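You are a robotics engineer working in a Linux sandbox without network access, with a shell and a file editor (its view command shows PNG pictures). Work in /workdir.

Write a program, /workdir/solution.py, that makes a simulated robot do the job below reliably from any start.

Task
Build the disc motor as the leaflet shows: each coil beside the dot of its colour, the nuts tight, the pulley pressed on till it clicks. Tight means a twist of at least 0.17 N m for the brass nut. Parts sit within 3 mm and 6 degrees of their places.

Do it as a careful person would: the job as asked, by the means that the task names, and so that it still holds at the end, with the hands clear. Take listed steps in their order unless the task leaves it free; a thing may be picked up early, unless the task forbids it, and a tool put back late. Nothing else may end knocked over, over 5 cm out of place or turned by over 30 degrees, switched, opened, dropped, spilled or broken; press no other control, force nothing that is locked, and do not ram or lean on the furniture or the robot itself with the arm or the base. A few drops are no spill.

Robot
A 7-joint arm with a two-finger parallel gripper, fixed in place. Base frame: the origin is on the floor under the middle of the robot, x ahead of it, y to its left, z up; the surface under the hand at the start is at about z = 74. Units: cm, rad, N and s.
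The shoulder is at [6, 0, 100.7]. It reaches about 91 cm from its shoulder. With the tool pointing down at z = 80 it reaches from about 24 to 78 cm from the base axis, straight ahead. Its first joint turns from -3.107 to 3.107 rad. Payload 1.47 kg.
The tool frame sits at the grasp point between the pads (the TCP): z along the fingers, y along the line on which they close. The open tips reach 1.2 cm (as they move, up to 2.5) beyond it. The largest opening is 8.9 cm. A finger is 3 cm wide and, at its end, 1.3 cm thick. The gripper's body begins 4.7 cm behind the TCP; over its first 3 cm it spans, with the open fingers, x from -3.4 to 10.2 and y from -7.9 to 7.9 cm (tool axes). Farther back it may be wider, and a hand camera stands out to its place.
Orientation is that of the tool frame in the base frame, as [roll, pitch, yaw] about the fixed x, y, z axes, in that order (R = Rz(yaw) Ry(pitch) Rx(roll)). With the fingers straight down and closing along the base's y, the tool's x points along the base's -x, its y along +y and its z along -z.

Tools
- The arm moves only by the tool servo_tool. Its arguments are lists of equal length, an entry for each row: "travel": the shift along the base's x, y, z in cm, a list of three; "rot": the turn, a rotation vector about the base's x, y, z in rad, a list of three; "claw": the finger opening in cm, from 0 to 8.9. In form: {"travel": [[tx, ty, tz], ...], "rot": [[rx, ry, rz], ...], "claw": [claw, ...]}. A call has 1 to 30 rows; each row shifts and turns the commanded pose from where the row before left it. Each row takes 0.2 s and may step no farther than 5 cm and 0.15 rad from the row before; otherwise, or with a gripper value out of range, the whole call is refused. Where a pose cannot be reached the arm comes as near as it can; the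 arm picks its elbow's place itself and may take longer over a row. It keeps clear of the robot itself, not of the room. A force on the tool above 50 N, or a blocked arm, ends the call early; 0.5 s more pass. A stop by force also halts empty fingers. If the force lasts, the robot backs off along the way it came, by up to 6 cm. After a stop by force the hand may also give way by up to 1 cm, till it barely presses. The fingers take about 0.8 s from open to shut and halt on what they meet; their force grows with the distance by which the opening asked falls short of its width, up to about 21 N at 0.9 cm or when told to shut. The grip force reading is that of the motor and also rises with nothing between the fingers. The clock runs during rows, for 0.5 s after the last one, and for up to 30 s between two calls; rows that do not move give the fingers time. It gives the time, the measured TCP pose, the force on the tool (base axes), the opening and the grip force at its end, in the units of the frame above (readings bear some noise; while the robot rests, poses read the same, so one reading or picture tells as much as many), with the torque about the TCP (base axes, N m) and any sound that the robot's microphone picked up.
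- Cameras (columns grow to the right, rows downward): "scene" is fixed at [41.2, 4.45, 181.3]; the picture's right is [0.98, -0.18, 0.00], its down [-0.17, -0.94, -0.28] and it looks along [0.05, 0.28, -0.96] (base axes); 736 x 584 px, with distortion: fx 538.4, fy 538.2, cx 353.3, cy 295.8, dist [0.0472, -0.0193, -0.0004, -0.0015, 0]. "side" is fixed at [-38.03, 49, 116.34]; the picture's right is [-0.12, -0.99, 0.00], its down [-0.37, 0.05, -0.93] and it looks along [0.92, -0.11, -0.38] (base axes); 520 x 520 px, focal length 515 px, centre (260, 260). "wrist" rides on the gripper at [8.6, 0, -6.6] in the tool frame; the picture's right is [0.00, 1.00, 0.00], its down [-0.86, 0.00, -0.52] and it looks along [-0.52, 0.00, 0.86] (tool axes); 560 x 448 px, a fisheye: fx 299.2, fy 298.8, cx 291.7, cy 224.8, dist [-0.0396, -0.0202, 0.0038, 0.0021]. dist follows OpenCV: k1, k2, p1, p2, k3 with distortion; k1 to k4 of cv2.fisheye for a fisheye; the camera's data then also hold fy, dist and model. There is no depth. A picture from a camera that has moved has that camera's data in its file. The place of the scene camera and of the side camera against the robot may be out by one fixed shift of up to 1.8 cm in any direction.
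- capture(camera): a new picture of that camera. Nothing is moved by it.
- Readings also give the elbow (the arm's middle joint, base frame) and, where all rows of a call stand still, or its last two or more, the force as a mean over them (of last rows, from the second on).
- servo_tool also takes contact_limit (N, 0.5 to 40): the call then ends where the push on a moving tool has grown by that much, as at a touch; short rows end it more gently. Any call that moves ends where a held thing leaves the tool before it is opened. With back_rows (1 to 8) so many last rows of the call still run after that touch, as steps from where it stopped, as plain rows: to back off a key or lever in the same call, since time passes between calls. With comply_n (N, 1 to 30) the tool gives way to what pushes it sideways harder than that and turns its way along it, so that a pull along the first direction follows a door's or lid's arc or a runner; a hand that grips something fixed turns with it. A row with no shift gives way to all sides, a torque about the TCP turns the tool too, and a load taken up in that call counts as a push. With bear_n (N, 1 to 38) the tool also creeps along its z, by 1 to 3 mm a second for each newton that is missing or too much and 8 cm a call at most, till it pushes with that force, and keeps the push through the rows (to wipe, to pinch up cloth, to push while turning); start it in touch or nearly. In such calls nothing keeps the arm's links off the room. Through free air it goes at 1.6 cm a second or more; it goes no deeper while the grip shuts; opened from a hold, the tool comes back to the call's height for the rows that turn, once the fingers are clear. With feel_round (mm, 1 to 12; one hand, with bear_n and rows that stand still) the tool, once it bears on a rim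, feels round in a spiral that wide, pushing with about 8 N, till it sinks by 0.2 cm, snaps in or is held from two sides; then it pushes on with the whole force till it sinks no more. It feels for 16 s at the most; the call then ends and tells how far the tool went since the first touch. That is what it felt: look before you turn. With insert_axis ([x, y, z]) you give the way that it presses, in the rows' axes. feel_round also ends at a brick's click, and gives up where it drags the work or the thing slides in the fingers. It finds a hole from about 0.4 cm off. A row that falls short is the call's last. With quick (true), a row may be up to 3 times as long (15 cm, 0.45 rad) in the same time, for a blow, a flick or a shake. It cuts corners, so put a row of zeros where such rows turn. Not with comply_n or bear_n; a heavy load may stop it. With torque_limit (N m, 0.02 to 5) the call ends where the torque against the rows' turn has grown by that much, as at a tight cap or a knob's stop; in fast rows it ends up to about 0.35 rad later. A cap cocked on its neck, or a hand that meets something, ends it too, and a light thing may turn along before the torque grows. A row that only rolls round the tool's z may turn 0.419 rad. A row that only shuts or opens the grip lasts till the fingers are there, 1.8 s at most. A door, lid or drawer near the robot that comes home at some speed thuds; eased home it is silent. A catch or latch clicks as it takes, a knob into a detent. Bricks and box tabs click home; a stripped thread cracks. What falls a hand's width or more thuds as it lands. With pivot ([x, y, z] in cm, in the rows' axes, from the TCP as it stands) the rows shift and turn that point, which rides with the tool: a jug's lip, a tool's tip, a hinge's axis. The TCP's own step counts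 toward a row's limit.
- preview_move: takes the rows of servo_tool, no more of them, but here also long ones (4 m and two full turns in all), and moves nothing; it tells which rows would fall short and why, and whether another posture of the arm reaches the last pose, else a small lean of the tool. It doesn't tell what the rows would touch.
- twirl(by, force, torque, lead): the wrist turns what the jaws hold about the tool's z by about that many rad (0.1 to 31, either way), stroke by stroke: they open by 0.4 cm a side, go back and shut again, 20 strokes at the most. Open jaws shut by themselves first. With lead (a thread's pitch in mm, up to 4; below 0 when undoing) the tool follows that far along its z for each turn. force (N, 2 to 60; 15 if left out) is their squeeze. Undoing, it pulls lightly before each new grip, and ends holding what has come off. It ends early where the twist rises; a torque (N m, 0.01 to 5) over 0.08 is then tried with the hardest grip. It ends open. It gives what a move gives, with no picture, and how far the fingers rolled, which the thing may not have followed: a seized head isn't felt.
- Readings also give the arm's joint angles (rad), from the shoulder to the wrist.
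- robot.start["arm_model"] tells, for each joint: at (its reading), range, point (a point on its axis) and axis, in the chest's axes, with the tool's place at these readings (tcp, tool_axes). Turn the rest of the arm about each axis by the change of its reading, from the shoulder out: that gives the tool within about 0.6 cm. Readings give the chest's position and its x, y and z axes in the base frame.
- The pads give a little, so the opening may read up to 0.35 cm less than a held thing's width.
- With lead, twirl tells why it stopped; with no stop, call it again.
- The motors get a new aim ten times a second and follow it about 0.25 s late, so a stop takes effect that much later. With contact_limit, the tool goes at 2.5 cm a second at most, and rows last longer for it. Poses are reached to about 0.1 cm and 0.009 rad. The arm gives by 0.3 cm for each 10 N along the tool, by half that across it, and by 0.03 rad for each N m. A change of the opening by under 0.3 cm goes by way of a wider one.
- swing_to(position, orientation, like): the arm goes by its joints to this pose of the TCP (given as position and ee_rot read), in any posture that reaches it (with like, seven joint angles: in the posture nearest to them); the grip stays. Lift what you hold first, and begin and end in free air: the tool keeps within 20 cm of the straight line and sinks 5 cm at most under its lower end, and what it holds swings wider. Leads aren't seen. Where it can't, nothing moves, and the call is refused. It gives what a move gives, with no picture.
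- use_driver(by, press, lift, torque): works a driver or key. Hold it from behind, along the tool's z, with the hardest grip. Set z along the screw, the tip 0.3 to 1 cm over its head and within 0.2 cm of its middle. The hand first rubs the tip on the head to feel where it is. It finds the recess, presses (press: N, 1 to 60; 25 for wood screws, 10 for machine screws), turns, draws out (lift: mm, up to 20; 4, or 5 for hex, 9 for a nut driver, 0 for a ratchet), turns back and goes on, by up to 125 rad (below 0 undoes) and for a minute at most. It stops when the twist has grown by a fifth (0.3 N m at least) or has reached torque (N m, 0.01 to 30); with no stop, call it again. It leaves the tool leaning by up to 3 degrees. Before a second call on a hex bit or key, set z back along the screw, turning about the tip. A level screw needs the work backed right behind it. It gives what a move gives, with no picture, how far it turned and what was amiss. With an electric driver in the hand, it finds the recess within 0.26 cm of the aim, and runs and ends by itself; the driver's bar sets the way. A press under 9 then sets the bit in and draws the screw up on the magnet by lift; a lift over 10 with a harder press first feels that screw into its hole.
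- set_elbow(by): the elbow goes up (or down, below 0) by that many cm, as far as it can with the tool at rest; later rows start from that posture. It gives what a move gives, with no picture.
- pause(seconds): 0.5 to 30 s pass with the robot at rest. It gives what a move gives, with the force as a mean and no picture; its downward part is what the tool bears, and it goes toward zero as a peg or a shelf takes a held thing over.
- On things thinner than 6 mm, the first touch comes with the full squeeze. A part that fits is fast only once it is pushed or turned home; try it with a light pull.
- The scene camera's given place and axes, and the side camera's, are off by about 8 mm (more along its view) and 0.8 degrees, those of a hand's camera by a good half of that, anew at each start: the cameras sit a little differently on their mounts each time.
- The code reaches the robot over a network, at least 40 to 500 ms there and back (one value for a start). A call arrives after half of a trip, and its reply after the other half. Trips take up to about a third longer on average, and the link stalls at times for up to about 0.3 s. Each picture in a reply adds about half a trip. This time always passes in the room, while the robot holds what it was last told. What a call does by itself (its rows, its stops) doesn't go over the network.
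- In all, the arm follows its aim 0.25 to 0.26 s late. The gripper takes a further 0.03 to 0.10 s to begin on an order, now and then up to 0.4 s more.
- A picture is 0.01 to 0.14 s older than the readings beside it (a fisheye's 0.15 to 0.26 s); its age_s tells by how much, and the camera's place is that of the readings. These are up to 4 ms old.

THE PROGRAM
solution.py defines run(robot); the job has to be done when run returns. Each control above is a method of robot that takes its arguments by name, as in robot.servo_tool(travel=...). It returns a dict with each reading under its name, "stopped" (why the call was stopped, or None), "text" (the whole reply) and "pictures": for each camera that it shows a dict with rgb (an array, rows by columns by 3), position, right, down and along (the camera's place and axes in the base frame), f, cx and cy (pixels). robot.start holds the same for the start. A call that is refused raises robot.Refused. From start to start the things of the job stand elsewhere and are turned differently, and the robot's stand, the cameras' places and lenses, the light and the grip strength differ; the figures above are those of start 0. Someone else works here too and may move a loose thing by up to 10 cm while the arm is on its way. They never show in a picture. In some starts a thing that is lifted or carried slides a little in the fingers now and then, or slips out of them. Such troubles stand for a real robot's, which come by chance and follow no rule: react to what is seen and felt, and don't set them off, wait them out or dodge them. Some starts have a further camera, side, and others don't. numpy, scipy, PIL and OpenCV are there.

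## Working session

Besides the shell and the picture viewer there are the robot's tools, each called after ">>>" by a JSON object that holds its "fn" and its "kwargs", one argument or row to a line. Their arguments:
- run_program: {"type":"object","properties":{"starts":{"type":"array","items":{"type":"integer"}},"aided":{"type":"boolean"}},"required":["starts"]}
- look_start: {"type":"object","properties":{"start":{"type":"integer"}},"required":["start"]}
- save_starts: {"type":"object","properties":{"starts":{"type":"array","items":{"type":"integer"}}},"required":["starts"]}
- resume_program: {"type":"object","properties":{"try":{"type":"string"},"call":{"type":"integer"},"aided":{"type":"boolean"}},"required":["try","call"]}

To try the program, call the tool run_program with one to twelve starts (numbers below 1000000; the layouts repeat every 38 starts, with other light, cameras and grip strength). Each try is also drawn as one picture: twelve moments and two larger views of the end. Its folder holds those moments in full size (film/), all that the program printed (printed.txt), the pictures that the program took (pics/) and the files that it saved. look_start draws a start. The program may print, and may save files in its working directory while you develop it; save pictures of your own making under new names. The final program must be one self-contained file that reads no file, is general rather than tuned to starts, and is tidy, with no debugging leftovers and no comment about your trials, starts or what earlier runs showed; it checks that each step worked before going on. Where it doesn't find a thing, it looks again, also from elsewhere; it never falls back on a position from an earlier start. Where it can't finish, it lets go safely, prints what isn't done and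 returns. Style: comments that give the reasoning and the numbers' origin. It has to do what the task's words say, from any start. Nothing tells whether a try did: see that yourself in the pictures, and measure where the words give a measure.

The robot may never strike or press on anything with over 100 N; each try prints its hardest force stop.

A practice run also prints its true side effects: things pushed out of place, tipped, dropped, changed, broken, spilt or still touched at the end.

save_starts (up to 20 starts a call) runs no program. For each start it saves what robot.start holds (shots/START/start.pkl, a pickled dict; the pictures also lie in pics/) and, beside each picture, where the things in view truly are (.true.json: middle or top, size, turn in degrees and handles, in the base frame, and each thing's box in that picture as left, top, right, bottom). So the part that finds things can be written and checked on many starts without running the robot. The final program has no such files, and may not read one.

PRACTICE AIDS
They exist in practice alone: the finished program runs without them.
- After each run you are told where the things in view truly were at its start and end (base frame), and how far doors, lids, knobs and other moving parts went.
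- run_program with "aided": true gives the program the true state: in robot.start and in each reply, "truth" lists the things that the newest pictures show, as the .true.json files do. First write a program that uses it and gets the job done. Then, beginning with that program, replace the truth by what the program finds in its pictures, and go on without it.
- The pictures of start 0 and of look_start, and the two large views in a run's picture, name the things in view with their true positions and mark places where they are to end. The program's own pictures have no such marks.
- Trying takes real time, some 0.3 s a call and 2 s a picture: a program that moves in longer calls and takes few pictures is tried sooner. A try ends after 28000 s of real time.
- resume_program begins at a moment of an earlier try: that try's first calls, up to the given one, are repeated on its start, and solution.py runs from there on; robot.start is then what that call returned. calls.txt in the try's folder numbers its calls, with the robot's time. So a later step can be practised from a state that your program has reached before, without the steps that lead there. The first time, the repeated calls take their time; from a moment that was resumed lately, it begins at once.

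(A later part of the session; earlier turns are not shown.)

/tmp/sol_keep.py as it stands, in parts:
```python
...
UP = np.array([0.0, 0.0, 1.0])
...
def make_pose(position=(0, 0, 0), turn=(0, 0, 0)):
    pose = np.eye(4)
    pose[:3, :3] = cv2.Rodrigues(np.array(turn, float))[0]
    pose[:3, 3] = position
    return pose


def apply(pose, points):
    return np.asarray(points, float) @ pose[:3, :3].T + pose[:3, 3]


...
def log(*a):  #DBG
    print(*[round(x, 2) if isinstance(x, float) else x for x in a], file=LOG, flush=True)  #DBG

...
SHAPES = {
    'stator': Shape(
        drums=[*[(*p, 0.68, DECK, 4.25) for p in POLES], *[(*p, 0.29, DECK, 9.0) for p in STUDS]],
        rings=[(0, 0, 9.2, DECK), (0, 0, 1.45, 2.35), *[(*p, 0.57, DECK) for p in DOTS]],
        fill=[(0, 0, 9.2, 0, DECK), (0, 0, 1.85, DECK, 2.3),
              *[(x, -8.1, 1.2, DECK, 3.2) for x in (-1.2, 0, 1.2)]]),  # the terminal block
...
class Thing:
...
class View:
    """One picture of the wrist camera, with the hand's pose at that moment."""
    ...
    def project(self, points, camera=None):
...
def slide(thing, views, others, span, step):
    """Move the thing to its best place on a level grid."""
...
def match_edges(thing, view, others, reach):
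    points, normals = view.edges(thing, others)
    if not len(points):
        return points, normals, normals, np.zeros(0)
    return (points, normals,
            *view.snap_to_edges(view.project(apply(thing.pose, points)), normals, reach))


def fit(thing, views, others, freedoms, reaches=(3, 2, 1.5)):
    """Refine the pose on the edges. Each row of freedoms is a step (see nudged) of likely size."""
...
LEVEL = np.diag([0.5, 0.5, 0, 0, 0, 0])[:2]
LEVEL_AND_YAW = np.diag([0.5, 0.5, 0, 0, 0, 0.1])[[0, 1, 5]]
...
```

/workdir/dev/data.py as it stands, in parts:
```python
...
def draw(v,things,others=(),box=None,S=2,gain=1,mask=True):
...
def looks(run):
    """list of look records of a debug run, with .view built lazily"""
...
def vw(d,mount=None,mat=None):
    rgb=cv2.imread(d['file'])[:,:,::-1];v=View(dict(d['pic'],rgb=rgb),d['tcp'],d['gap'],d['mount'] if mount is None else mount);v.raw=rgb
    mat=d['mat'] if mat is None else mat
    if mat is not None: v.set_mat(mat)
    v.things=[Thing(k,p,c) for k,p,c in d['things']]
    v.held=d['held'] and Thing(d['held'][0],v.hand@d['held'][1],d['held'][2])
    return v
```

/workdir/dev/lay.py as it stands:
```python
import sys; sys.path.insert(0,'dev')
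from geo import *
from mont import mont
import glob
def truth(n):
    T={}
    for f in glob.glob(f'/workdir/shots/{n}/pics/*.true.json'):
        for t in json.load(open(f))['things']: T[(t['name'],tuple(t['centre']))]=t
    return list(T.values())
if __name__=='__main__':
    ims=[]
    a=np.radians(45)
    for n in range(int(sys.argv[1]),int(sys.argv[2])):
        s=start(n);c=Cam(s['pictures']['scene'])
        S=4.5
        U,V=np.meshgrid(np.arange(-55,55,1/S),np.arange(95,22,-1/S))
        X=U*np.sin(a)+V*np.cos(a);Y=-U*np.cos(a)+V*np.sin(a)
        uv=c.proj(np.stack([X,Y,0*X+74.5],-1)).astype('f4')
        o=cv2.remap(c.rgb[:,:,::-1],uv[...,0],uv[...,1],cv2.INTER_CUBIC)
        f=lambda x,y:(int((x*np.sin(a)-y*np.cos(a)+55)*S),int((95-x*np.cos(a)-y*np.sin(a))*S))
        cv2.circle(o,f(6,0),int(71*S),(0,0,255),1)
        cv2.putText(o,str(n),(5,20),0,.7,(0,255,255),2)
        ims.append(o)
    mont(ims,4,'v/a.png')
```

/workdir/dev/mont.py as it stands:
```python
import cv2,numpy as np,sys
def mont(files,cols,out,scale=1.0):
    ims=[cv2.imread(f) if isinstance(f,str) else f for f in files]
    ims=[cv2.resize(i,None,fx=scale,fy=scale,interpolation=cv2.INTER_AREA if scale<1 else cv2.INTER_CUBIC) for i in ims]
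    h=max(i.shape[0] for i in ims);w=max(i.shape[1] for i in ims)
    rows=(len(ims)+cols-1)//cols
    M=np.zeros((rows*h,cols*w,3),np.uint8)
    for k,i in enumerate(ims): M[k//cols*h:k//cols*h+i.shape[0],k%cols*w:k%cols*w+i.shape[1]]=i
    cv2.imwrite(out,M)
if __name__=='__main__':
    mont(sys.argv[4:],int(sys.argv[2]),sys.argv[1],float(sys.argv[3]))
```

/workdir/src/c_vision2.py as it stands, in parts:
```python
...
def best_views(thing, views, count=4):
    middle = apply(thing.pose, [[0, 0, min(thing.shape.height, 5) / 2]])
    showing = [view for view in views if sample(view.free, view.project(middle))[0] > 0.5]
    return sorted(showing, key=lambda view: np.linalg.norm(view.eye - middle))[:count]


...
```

```bash
cd /workdir && python3 - <<'EOF'
import re,glob,numpy as np,collections
low=collections.defaultdict(list);ver=collections.defaultdict(list)
for f in sorted(glob.glob('/workdir/runs/013_*/log.txt')):
    L=open(f).read().split('\n')
    for i,l in enumerate(L):
        if l.startswith('SEAT'): name=' '.join(l.split()[1:-1])
        if l.startswith('lowered') and 'SET' not in l:
            v=float(l.split()[1]);low[name].append(v)
            n=[x for x in L[i+1:i+3] if x.startswith('felt')]
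            if n: print(f[18:-8],name,v,'->',n[0].split()[1],L[i+1].split(']')[-1][:95])
        if l.startswith('VERIFY'):
            m=re.match(r'VERIFY \D+ (\S+) (\S+) \[(.*?)\] \[(.*?)\]',l);ver[name].append([float(m[1]),float(m[2]),*map(float,m[3].split()),*map(float,m[4].split())])
np.set_printoptions(precision=2,suppress=True,linewidth=200)
for k in ver:
    v=np.array(ver[k]);print(k,len(v),'low',np.percentile(low[k],[0,50,90]),'score min',v[:,:2].min(0),'dxy',np.hypot(v[:,2],v[:,3]).max().round(2),'dz',np.percentile(v[:,4],[0,50,100]),'lean',np.hypot(v[:,5],v[:,6]).max().round(1))
EOF
cat > /tmp/a.py <<'EOF'
exec(open('/workdir/dev/data.py').read())
import re
ims=[]
for s,k,P in ((2,0,(43.5,35.3)),(11,0,(47.2,32.9)),(11,1,(66,-1)),(12,0,(39.5,43.9)),(25,0,(44,36)),(25,1,(47,33)),(33,0,(68.7,13.6)),(6,0,(87,17))):
    T=open(f'runs/013_start{s}/log.txt').read().split('TROUBLE the arm was stopped')[k+1]
    n=int(re.search(r'look (\d+)',T)[1]);L=looks(f'013_start{s}')
    V=[vw(L[i]) for i in range(n,n+10)];v=best_views(Thing('nut',make_pose([*P,74])),V,1)[0]
    c=v.project(np.array([*P,75.]));ims.append(cv2.resize(cv2.getRectSubPix(v.raw[:,:,::-1].copy(),(190,190),tuple(map(float,c))),None,fx=2,fy=2,interpolation=cv2.INTER_CUBIC))
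mont(ims,4,'v/a.png')
EOF
python3 /tmp/a.py
```

```text
start10 sleeve 6.88 -> -0.3  stopped in row 2: it sank and bears again, or is held from two sides; the commanded pose is no
start10 nut 0.63 -> -0.1  stopped in row 2: it sank and bears again, or is held from two sides; the commanded pose is no
start12 sleeve 7.07 -> -0.01  stopped in row 2: it sank and bears again, or is held from two sides; the commanded pose is no
start25 sleeve 6.96 -> -0.01  stopped in row 2: it sank and bears again, or is held from two sides; the commanded pose is no
start3 sleeve 7.04 -> -0.07  stopped in row 2: it sank and bears again, or is held from two sides; the commanded pose is no
start3 nut 0.58 -> -0.06  stopped in row 2: it sank and bears again, or is held from two sides; the commanded pose is no
start33 sleeve 6.81 -> -0.21   
start33 nut 0.66 -> -0.11  stopped in row 2: it sank and bears again, or is held from two sides; the commanded pose is no
start33 nut 0.58 -> -0.02  stopped in row 2: it sank and bears again, or is held from two sides; the commanded pose is no
start6 bearing plate 0.31 -> 0.01   
start6 nut 0.71 -> -0.02  stopped in row 2: it sank and bears again, or is held from two sides; the commanded pose is no
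start9 lower bearing 0.39 -> -0.19   
start9 sleeve 6.97 -> -0.04  stopped in row 2: it sank and bears again, or is held from two sides; the commanded pose is no
lower bearing 12 low [-0.05 -0.01  0.16] score min [0.37 0.51] dxy 0.12 dz [-0.11 -0.01  0.07] lean 1.1
coil 72 low [-0.15 -0.01  0.02] score min [0.31 0.49] dxy 0.19 dz [-0.16 -0.05  0.07] lean 3.2
shaft 12 low [-0.01  0.01  0.03] score min [0.28 0.42] dxy 0.22 dz [-0.47 -0.2  -0.09] lean 0.7
rotor 12 low [0.04 0.06 0.07] score min [0.3  0.53] dxy 0.17 dz [0.   0.06 0.1 ] lean 0.5
sleeve 35 low [-0.11  0.    6.93] score min [0.29 0.46] dxy 0.31 dz [-0.39 -0.12  0.04] lean 2.2
bearing plate 11 low [-0.01  0.    0.03] score min [0.19 0.42] dxy 0.19 dz [0.04 0.1  0.2 ] lean 0.7
upper bearing 11 low [0.15 0.28 0.32] score min [0.34 0.58] dxy 0.16 dz [-0.11 -0.03  0.08] lean 1.7
nut 31 low [-0.03 -0.    0.58] score min [0.19 0.47] dxy 0.14 dz [-0.03  0.04  0.11] lean 2.6
pulley 9 low [-0.22 -0.16  0.05] score min [0.35 0.59] dxy 0.14 dz [-0.13 -0.06  0.02] lean 3.8
```

View /workdir/v/a.png

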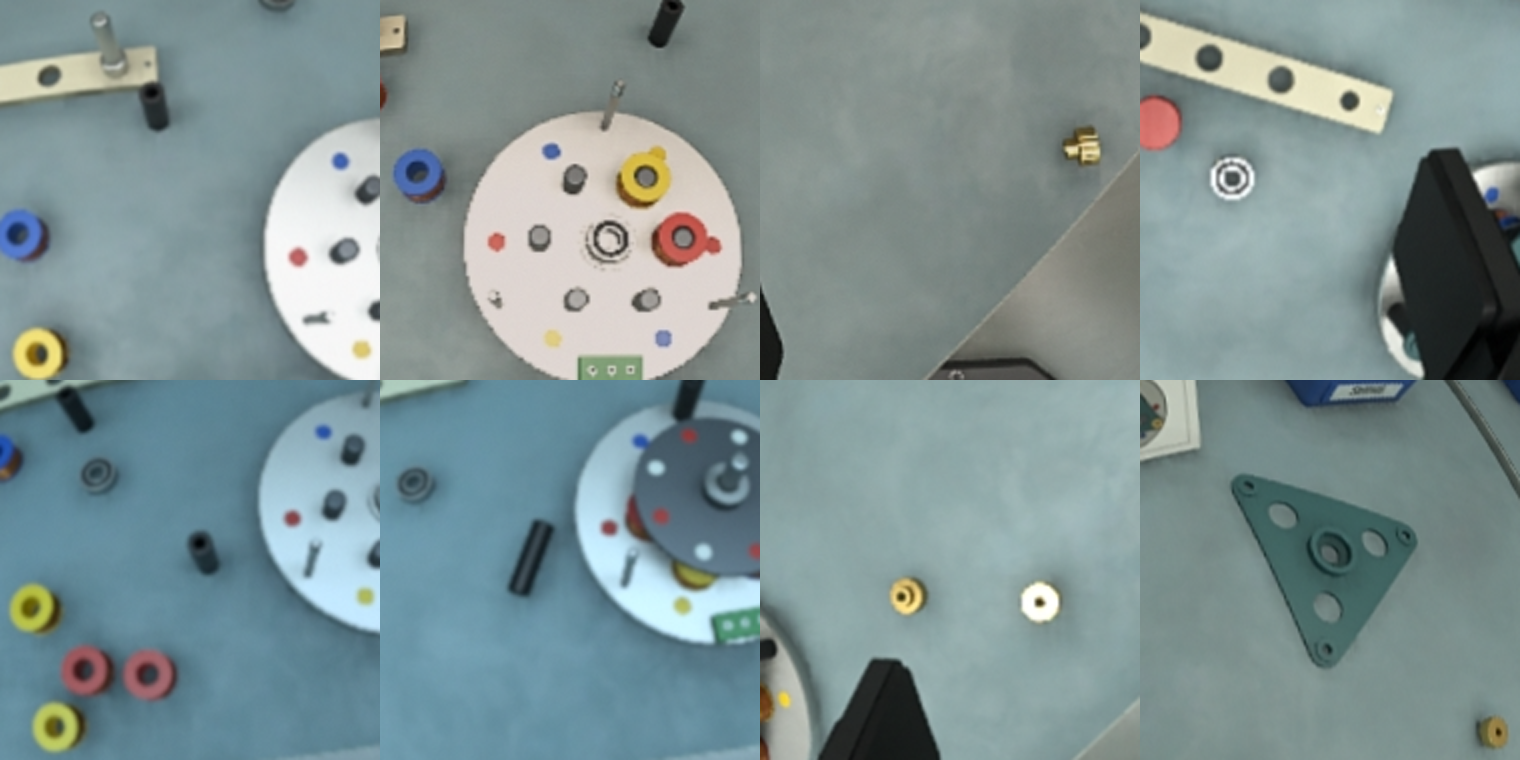

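```bash
cd /workdir
cat > /tmp/a.py <<'EOF'
exec(open('/workdir/dev/data.py').read())
ims=[[],[]]
for s,n in ((8,36),(10,19),(9,20),(7,87),(3,64),(2,100)):
    L=looks(f'013_start{s}')
    for k,i in enumerate((n-1,n)):
        v=vw(L[i]);t=v.held or Thing(L[n]['held'][0],v.hand@L[n]['held'][1])
        im=draw(v,[t],box=125,S=2,mask=False,gain=1.3);ims[k].append(im)
mont(ims[0]+ims[1],6,'v/a.png')
EOF
python3 /tmp/a.py
```

```text
(no output)
```

View /workdir/v/a.png

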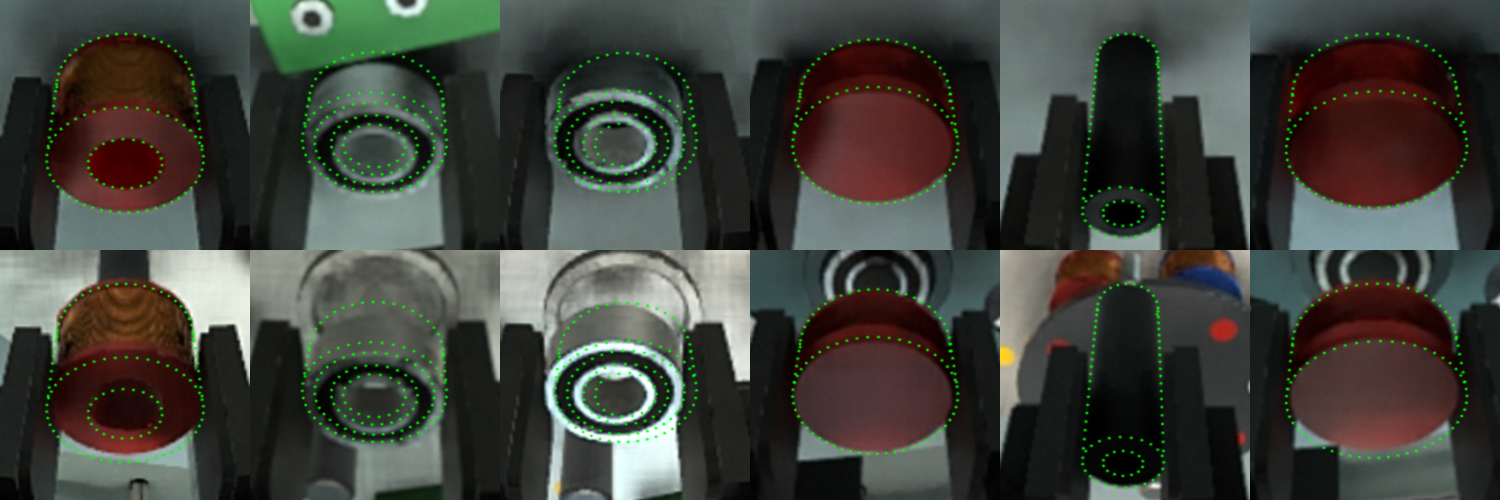

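```bash
cd /workdir && cat > dev/refine.py <<'EOF'
exec(open('/workdir/dev/data.py').read())
import re,collections
log=lambda *a:None
from scipy.sparse import lil_matrix
S=collections.defaultdict(list)
for s in (2,3,5,6,7,8,9,10):
    L=looks(f'013_start{s}');T=open(f'/workdir/runs/013_start{s}/log.txt').read().split('\n');n=0
    first=vw(L[18]).things;fan=[vw(L[i],L[18]['mount'],L[18]['mat']) for i in range(1,11)]
    def grab(t,views,others):
        t=Thing(t.kind,t.pose.copy());out=[]
        slide(t,views,others,.3,.06);sc=fit(t,views,others,LEVEL_AND_YAW if t.kind=='plate' else LEVEL)
        if sc<.3: return
        for v in views:
            P,N,F,W=match_edges(t,v,others,2.5);k=W>.3
            lens=View.__new__(View);lens.lens,lens.bend,lens.camera=v.lens,v.bend,v.camera
            out.append((lens,P[k],N[k],F[k],W[k]))
        S[t.kind].append((t.pose,out))
    seen=set()
    for t in first[3:]:
        if t.kind not in seen: seen.add(t.kind);grab(t,best_views(t,fan,3),[o for o in first if o is not t])
    cnt=collections.Counter()
    for i,l in enumerate(T):
        if l.startswith('look'): n=int(l.split()[1])
        if l.startswith('PICK'): kind=l.split()[1];pos=np.array(re.search(r'\[(.*?)\]',l)[1].split(),float)
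        if l.startswith(('hover','VERIFY')):
            cnt[kind,l[0]]+=1
            if cnt[kind,l[0]]>1: continue
            v=vw(L[n]);ref=pos if l[0]=='h' else v.hand[:3,3]
            t=min([t for t in v.things if t.kind==kind],key=lambda t:np.linalg.norm(t.position-ref))
            grab(t,[v],[o for o in v.things if o is not t])
pickle.dump({k:[(p,[((l.lens,l.bend,l.camera),*r) for l,*r in o]) for p,o in v] for k,v in S.items()},open('/tmp/S.pkl','wb'))
for kind,items in S.items():
    sh=SHAPES[kind];rings=[*sh.rings,*[(x,y,r,z) for x,y,r,*e in sh.drums for z in e]];R=np.array(rings,float)
    keys=sorted({(round(r,2),round(z,2)) for _,_,r,z in rings});ids=np.array([keys.index((round(r,2),round(z,2))) for _,_,r,z in rings])
    data=[]
    for j,(pose,out) in enumerate(items):
        for lens,P,N,F,W in out:
            d=np.abs(np.hypot(P[:,None,0]-R[:,0],P[:,None,1]-R[:,1])-R[:,2])+np.abs(P[:,None,2]-R[:,3]);k=d.min(1)<1e-3;w=d.argmin(1)[k]
            u=np.c_[(P[k,:2]-R[w,:2])/R[w,2:3],0*w];data.append((j,lens,pose,P[k],N[k],F[k],W[k],ids[w],u))
    K=len(keys)
    def f(x):
        dr,dz,xy=x[:K],x[K:2*K],x[2*K:].reshape(-1,2)
        return np.concatenate([dr*3,dz*3]+[W*((lens.project(apply(pose,P+u*dr[i,None]+dz[i,None]*UP)+[*xy[j],0])-F)*N).sum(1) for j,lens,pose,P,N,F,W,i,u in data])
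    x=least_squares(f,np.zeros(2*K+2*len(items)),loss='cauchy',f_scale=.5,max_nfev=15).x
    n=np.bincount(np.concatenate([d[7] for d in data]),minlength=K)
    print(kind,len(items),'; '.join(f'({r},{z})->({r+x[i]:.2f},{z+x[K+i]:.2f}) n{n[i]}' for i,(r,z) in enumerate(keys)))
EOF
time python3 dev/refine.py
```

```text
plate 24 (0.38,0.7)->(0.39,0.73) n1272; (0.87,0.4)->(0.90,0.47) n1068; (0.87,0.7)->(0.87,0.74) n1553; (1.19,0.4)->(1.19,0.42) n3593; (1.48,1.2)->(1.49,1.21) n1573; (1.98,0.4)->(2.00,0.47) n1074; (1.98,1.2)->(1.98,1.30) n1598
rotor 24 (0.68,2.1)->(0.71,2.19) n747; (1.39,0.7)->(1.39,0.80) n815; (1.39,2.1)->(1.37,2.17) n1576; (5.58,0.1)->(5.53,0.08) n1339; (5.58,0.7)->(5.55,0.81) n2959
coil 23 (0.75,2.4)->(0.76,2.48) n842; (1.59,0.0)->(1.59,0.13) n946; (1.59,2.4)->(1.58,2.46) n1685
pulley 24 (1.69,0.0)->(1.69,0.10) n1099; (1.69,1.6)->(1.68,1.59) n1912
nut 24 (0.34,1.97)->(0.34,2.01) n552; (0.85,0.1)->(1.09,0.63) n184; (0.85,0.8)->(0.85,0.80) n0; (1.22,0.8)->(1.24,0.90) n750; (1.22,1.95)->(1.19,2.00) n1470
bearing 24 (0.6,1.2)->(0.62,1.22) n668; (0.83,1.2)->(0.82,1.21) n788; (1.15,1.2)->(1.15,1.21) n1347; (1.39,0.0)->(1.41,0.07) n605; (1.39,1.2)->(1.38,1.20) n1471
sleeve 24 (0.39,5.2)->(0.42,5.26) n501; (0.79,0.0)->(0.78,0.10) n549; (0.79,5.2)->(0.78,5.22) n763
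shaft 23 (0.48,8.2)->(0.47,8.27) n440; (0.59,2.55)->(0.56,2.69) n302; (0.59,8.05)->(0.58,8.12) n509; (0.89,1.05)->(0.91,1.16) n424; (0.89,2.55)->(0.87,2.77) n578
real	0m41.018s
user	0m47.127s
sys	0m0.236s
```

```bash
cd /workdir && for s in 2 3 5 6 7 8 9 10 12; do grep -A40 'SEAT pulley' runs/013_start$s/log.txt | grep -B1 '^lowered' | tail -2 | tr '\n' ' ' | sed 's/.*F \(\[[^]]*\]\).*stopped in \(row [0-9]*\).*\(.\{22\}\) lowered/\1 \2 \3 lowered/'; echo; done; cat runs/013_*/log.txt | grep '^    ' | awk '{print $NF}' | grep -v '\]' | sort | uniq -c | sort -rn | head; grep -h -B2 '^twirl' runs/013_start[237]/log.txt | grep '^    ' | sed 's/ F .* q / /' | cut -c1-130; grep 'hover nut\|^find nut' runs/013_start33/log.txt; grep -h '^real' runs/013_*/log.txt | tr '\n' ' '
```

```text
    954.2 [49.99 22.36 85.84] e [0.21 0.11 0.7 ] [ 0.3 -0.6 -0. ] F [-1.8 -0.8 13.3] g 3.35 q [-0.01 -0.16]  snap lowered 0.25 
    979.6 [50.04 10.63 85.67] e [0.01 0.08 0.25] [ 0.   0.5 -0.2] F [-2.2 -0.3  4.8] g 3.35 q [-0.17 -0.01]  snap lowered -0.2 
    966.0 [52.73 23.03 85.66] e [0.06 0.01 0.39] [ 0.2 -0.5 -0.3] F [-0.9 -1.4  7.1] g 3.35 q [-0.03 -0.14]  snap lowered -0.06 
    1010.1 [51.32 28.07 85.61] e [0.09 0.05 0.45] [ 0.3 -0.2  0.2] F [-2.1 -0.7  7.3] g 3.35 q [0.02 0.  ]  snap lowered -0.0 
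    850.4 [44.98 19.3  85.9 ] e [0.17 0.06 0.44] [ 0.8 -0.8  0. ] F [-2.  -0.2  7.2] g 3.35 q [-0.21 -0.16]   lowered -0.01 
    822.4 [40.3  21.46 85.62] e [0.03 0.05 0.27] [ 0.1 -0.3  0.3] F [-1.7 -0.4  6.4] g 3.36 q [-0.07  0.32]  snap lowered -0.18 
    1093.5 [53.05 24.55 85.69] e [ 0.01 -0.03  0.29] [-0.1  0.2 -0.1] F [-1.  -1.9  5.7] g 3.37 q [-0.04  0.14]  snap lowered -0.16 
    919.1 [49.93 29.48 85.74] e [ 0.01 -0.    0.24] [-0.3  0.1  0.3] F [-0.9 -1.3  4.6] g 3.35 q [-0.04 -0.01]  snap lowered -0.21 
    1128.7 [47.41 30.72 85.67] e [-0.03 -0.01  0.23] [-0.1 -0.2  0.2] F [-1.7 -0.5  2.9] g 3.35 q [-0.05  0.14]  snap lowered -0.22 
    106 r
     65 ro
     39 one
     31 for
     10 o
      8 snap
    686.9 [55.24 28.05 85.07] e [-0.01 -0.05 -0.02] [-0.2 -0.3  0.2] [-0.84  2.35] stopped in row 14: the torque grew by the amoun
    707.2 [55.25 28.02 85.04] e [ 0.01 -0.03 -0.03] [-0.4 -0.3 40.7] [-0.73  2.  ] the twist at the wrist rose to the torque asked
    796.5 [42.04 24.11 85.02] e [-0.01  0.01 -0.05] [0.3 0.  0.4] [0.21 2.7 ] stopped in row 14: the torque grew by the amount ask
    816.6 [42.05 24.07 85.01] e [ 0.01 -0.04 -0.01] [ 0.1  0.2 93.9] [0.24 1.77] the twist at the wrist rose to the torque asked f
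    905.8 [52.11 14.63 85.17] e [-0.03 -0.01  0.07] [-0.1 -0.3 -0.1] [-0.5  2.6] stopped in row 14: the torque grew by the amount 
    924.7 [52.12 14.68 85.12] e [ 0.01  0.05 -0.05] [-0.4  0.2 51.6] [-0.41  2.1 ] the twist at the wrist rose to the torque asked
    678.1 [55.76 16.1  85.2 ] e [-0.08  0.    0.11] [0.  0.2 0.1] [-0.71  2.46] stopped in row 14: the torque grew by the amount a
    691.8 [55.71 16.09 85.2 ] e [-0.05 -0.01  0.  ] [  0.6   0.  -70.8] [-0.91  3.07] the twist at the wrist rose to the torque as
    788.7 [42.32 12.81 85.05] e [-0.08  0.03 -0.02] [-0.1 -0.1  3. ] [0.3  2.63] stopped in row 14: the torque grew by the amount 
    807.4 [42.3  12.78 85.04] e [-0.02 -0.03 -0.01] [-0.7  0.3 80.5] [0.26 1.84] the twist at the wrist rose to the torque asked f
    929.2 [51.92  2.77 85.05] e [0.06 0.01 0.01] [0.3 0.3 5.1] [-0.35  2.58] stopped in row 14: the torque grew by the amount aske
    947.2 [51.87  2.78 85.01] e [-0.05  0.01 -0.04] [-0.9 -0.2 72.8] [-0.29  1.87] the twist at the wrist rose to the torque asked
    595.4 [50.18 24.7  85.09] e [-0.03 -0.05 -0.01] [ 0.  -0.3  1.1] [-0.62  2.51] stopped in row 14: the torque grew by the amoun
    607.2 [50.19 24.73 85.09] e [0.01 0.03 0.  ] [ -0.1   0.  -32.5] [-0.67  2.82] the twist at the wrist rose to the torque asked
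    695.8 [36.84 21.16 85.09] e [ 0.01  0.01 -0.04] [-0.1 -0.1  2.2] [0.5 2.6] stopped in row 14: the torque grew by the amount as
    714.1 [36.8  21.2  85.13] e [-0.04  0.04  0.04] [-0.  -0.2 65. ] [0.45 1.96] the twist at the wrist rose to the torque asked f
    802.2 [46.62 11.34 85.08] e [-0.06  0.   -0.03] [0.1 0.2 4.1] [0.11 2.66] stopped in row 14: the torque grew by the amount ask
    820.7 [46.62 11.31 85.06] e [ 0.   -0.03 -0.02] [ 0.2  0.5 82.5] [0.12 1.83] the twist at the wrist rose to the torque asked f
find nut None [0.61, 0.58, 0.56] [0.33]
hover nut 0.6 [-0.07 -0.04  0.  ]
find nut None [0.61, 0.58] [0.33]
hover nut 0.61 [-0.07 -0.    0.  ]
hover nut 0.62 [-0.07  0.02  0.  ]
find nut None [] [0.35]
find nut None [0.38] []
hover nut 0.37 [0.38 0.01 0.  ]
real 2027.29 real 1818.35 real 2171.39 real 2057.39 real 1312.21 real 2017.47 real 2143.51 real 2055.87 real 2136.83 real 1863.33 real 1916.84 real 2262.71 
```

```bash
cd /workdir && grep -A62 -m1 'SEAT nut' runs/013_start7/log.txt | grep -A45 '^lowered' | grep '^    ' | awk 'NR<=2 || NR>=24' | sed 's/ F .* g / g /' | cut -c1-120 | head -9; grep -A40 'SEAT pulley' runs/013_start7/log.txt | tail -19 | grep -v '^look\|^stator' | cut -c1-125; grep -h 'VERIFY pulley' runs/013_start[235]/log.txt
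```

```text
    541.7 [50.23 24.74 85.62] e [ 0.02 -0.01  0.01] [ 0.3 -0.4 -0.9] g 2.48 q [-0.62  2.53]  
    542.7 [50.14 24.68 85.55] e [-0.07 -0.07 -0.06] [ 0.3 -0.4 -0. ] g 3.36 q [-0.62  2.53]  
    591.7 [50.16 24.73 85.15] e [-0.05 -0.02 -0.03] [-0.1 -0.6 -0. ] g 2.42 q [ 0.12 -2.67]  
    595.4 [50.18 24.7  85.09] e [-0.03 -0.05 -0.01] [ 0.  -0.3  1.1] g 2.4 q [-0.62  2.51] stopped in row 14: the torque
    607.2 [50.19 24.73 85.09] e [0.01 0.03 0.  ] [ -0.1   0.  -32.5] g 3.74 q [-0.67  2.82] the twist at the wrist rose 
    608.3 [50.19 24.73 85.08] e [ 0.    0.   -0.01] [-0. -0. -0.] g 4.44 q [-0.67  2.82]  
    609.7 [50.25 24.75 88.19] e [0.06 0.02 0.05] [-0.  -0.3 -0. ] g 4.44 q [-0.69  2.85]  
    610.9 [50.25 24.73 88.15] e [0.06 0.   0.01] [-0.1 -0.1 -0. ] g 4.44 q [-0.69  2.85]  
travel [44.52 19.17 88.13  0.61  0.  ] z 84.26
    845.0 [44.43 19.28 88.22] e [-0.09  0.11  0.09] [-0.3  0.2  0. ] F [ 0.1 -0.3  0.5] g 3.35 q [-0.22 -0.14]  
    846.2 [44.57 19.21 88.11] e [ 0.05  0.04 -0.02] [-0.3  0.2  0. ] F [0.6 0.4 0.3] g 3.35 q [-0.22 -0.14]  
    847.3 [44.56 19.22 88.12] e [ 0.04  0.05 -0.01] [-0.3  0.2  0. ] F [ 0.  -0.4  0.4] g 3.35 q [-0.22 -0.14]  
held pulley 0.26 0.61 [-0.16 -0.05  0.19] [ 0.    2.44 -0.  ]
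    850.4 [44.98 19.3  85.9 ] e [0.17 0.06 0.44] [ 0.8 -0.8  0. ] F [-2.  -0.2  7.2] g 3.35 q [-0.21 -0.16]  
lowered -0.01
    851.9 [44.97 19.3  85.89] e [0.16 0.06 0.43] [ 0.8 -0.9  0. ] F [-0.1 -0.2 -0.9] g 4.05 q [-0.21 -0.16]  
    853.3 [44.8  19.2  88.85] e [-0.01 -0.04  0.09] [0.2 0.1 0. ] F [ 0.2 -0.5  0.3] g 4.05 q [-0.21 -0.15]  
    854.4 [44.79 19.19 88.8 ] e [-0.02 -0.05  0.04] [0.2 0.1 0. ] F [-0.7  0.   0. ] g 4.05 q [-0.21 -0.15]  
VERIFY pulley 0.36 0.61 [-0.06  0.08  0.02] [ 0.18 -0.03]
    856.3 [ 44.9   19.05 100.07] e [ 0.09 -0.19  0.07] [0.2 0.1 0. ] F [ 0.4 -0.1  0.1] g 4.05 q [-0.19 -0.13]  
    857.4 [ 44.92  19.07 100.03] e [ 0.11 -0.17  0.03] [0.2 0.1 0. ] F [ 0.7 -0.2  0.5] g 4.05 q [-0.19 -0.13]  
real 1863.33
VERIFY pulley 0.45 0.65 [ 0.1   0.05 -0.06] [-3.12 -1.85]
VERIFY pulley 0.41 0.63 [ 0.06  0.07 -0.06] [-3.63 -0.35]
VERIFY pulley 0.36 0.62 [0.14 0.03 0.  ] [-3.34 -1.9 ]
```

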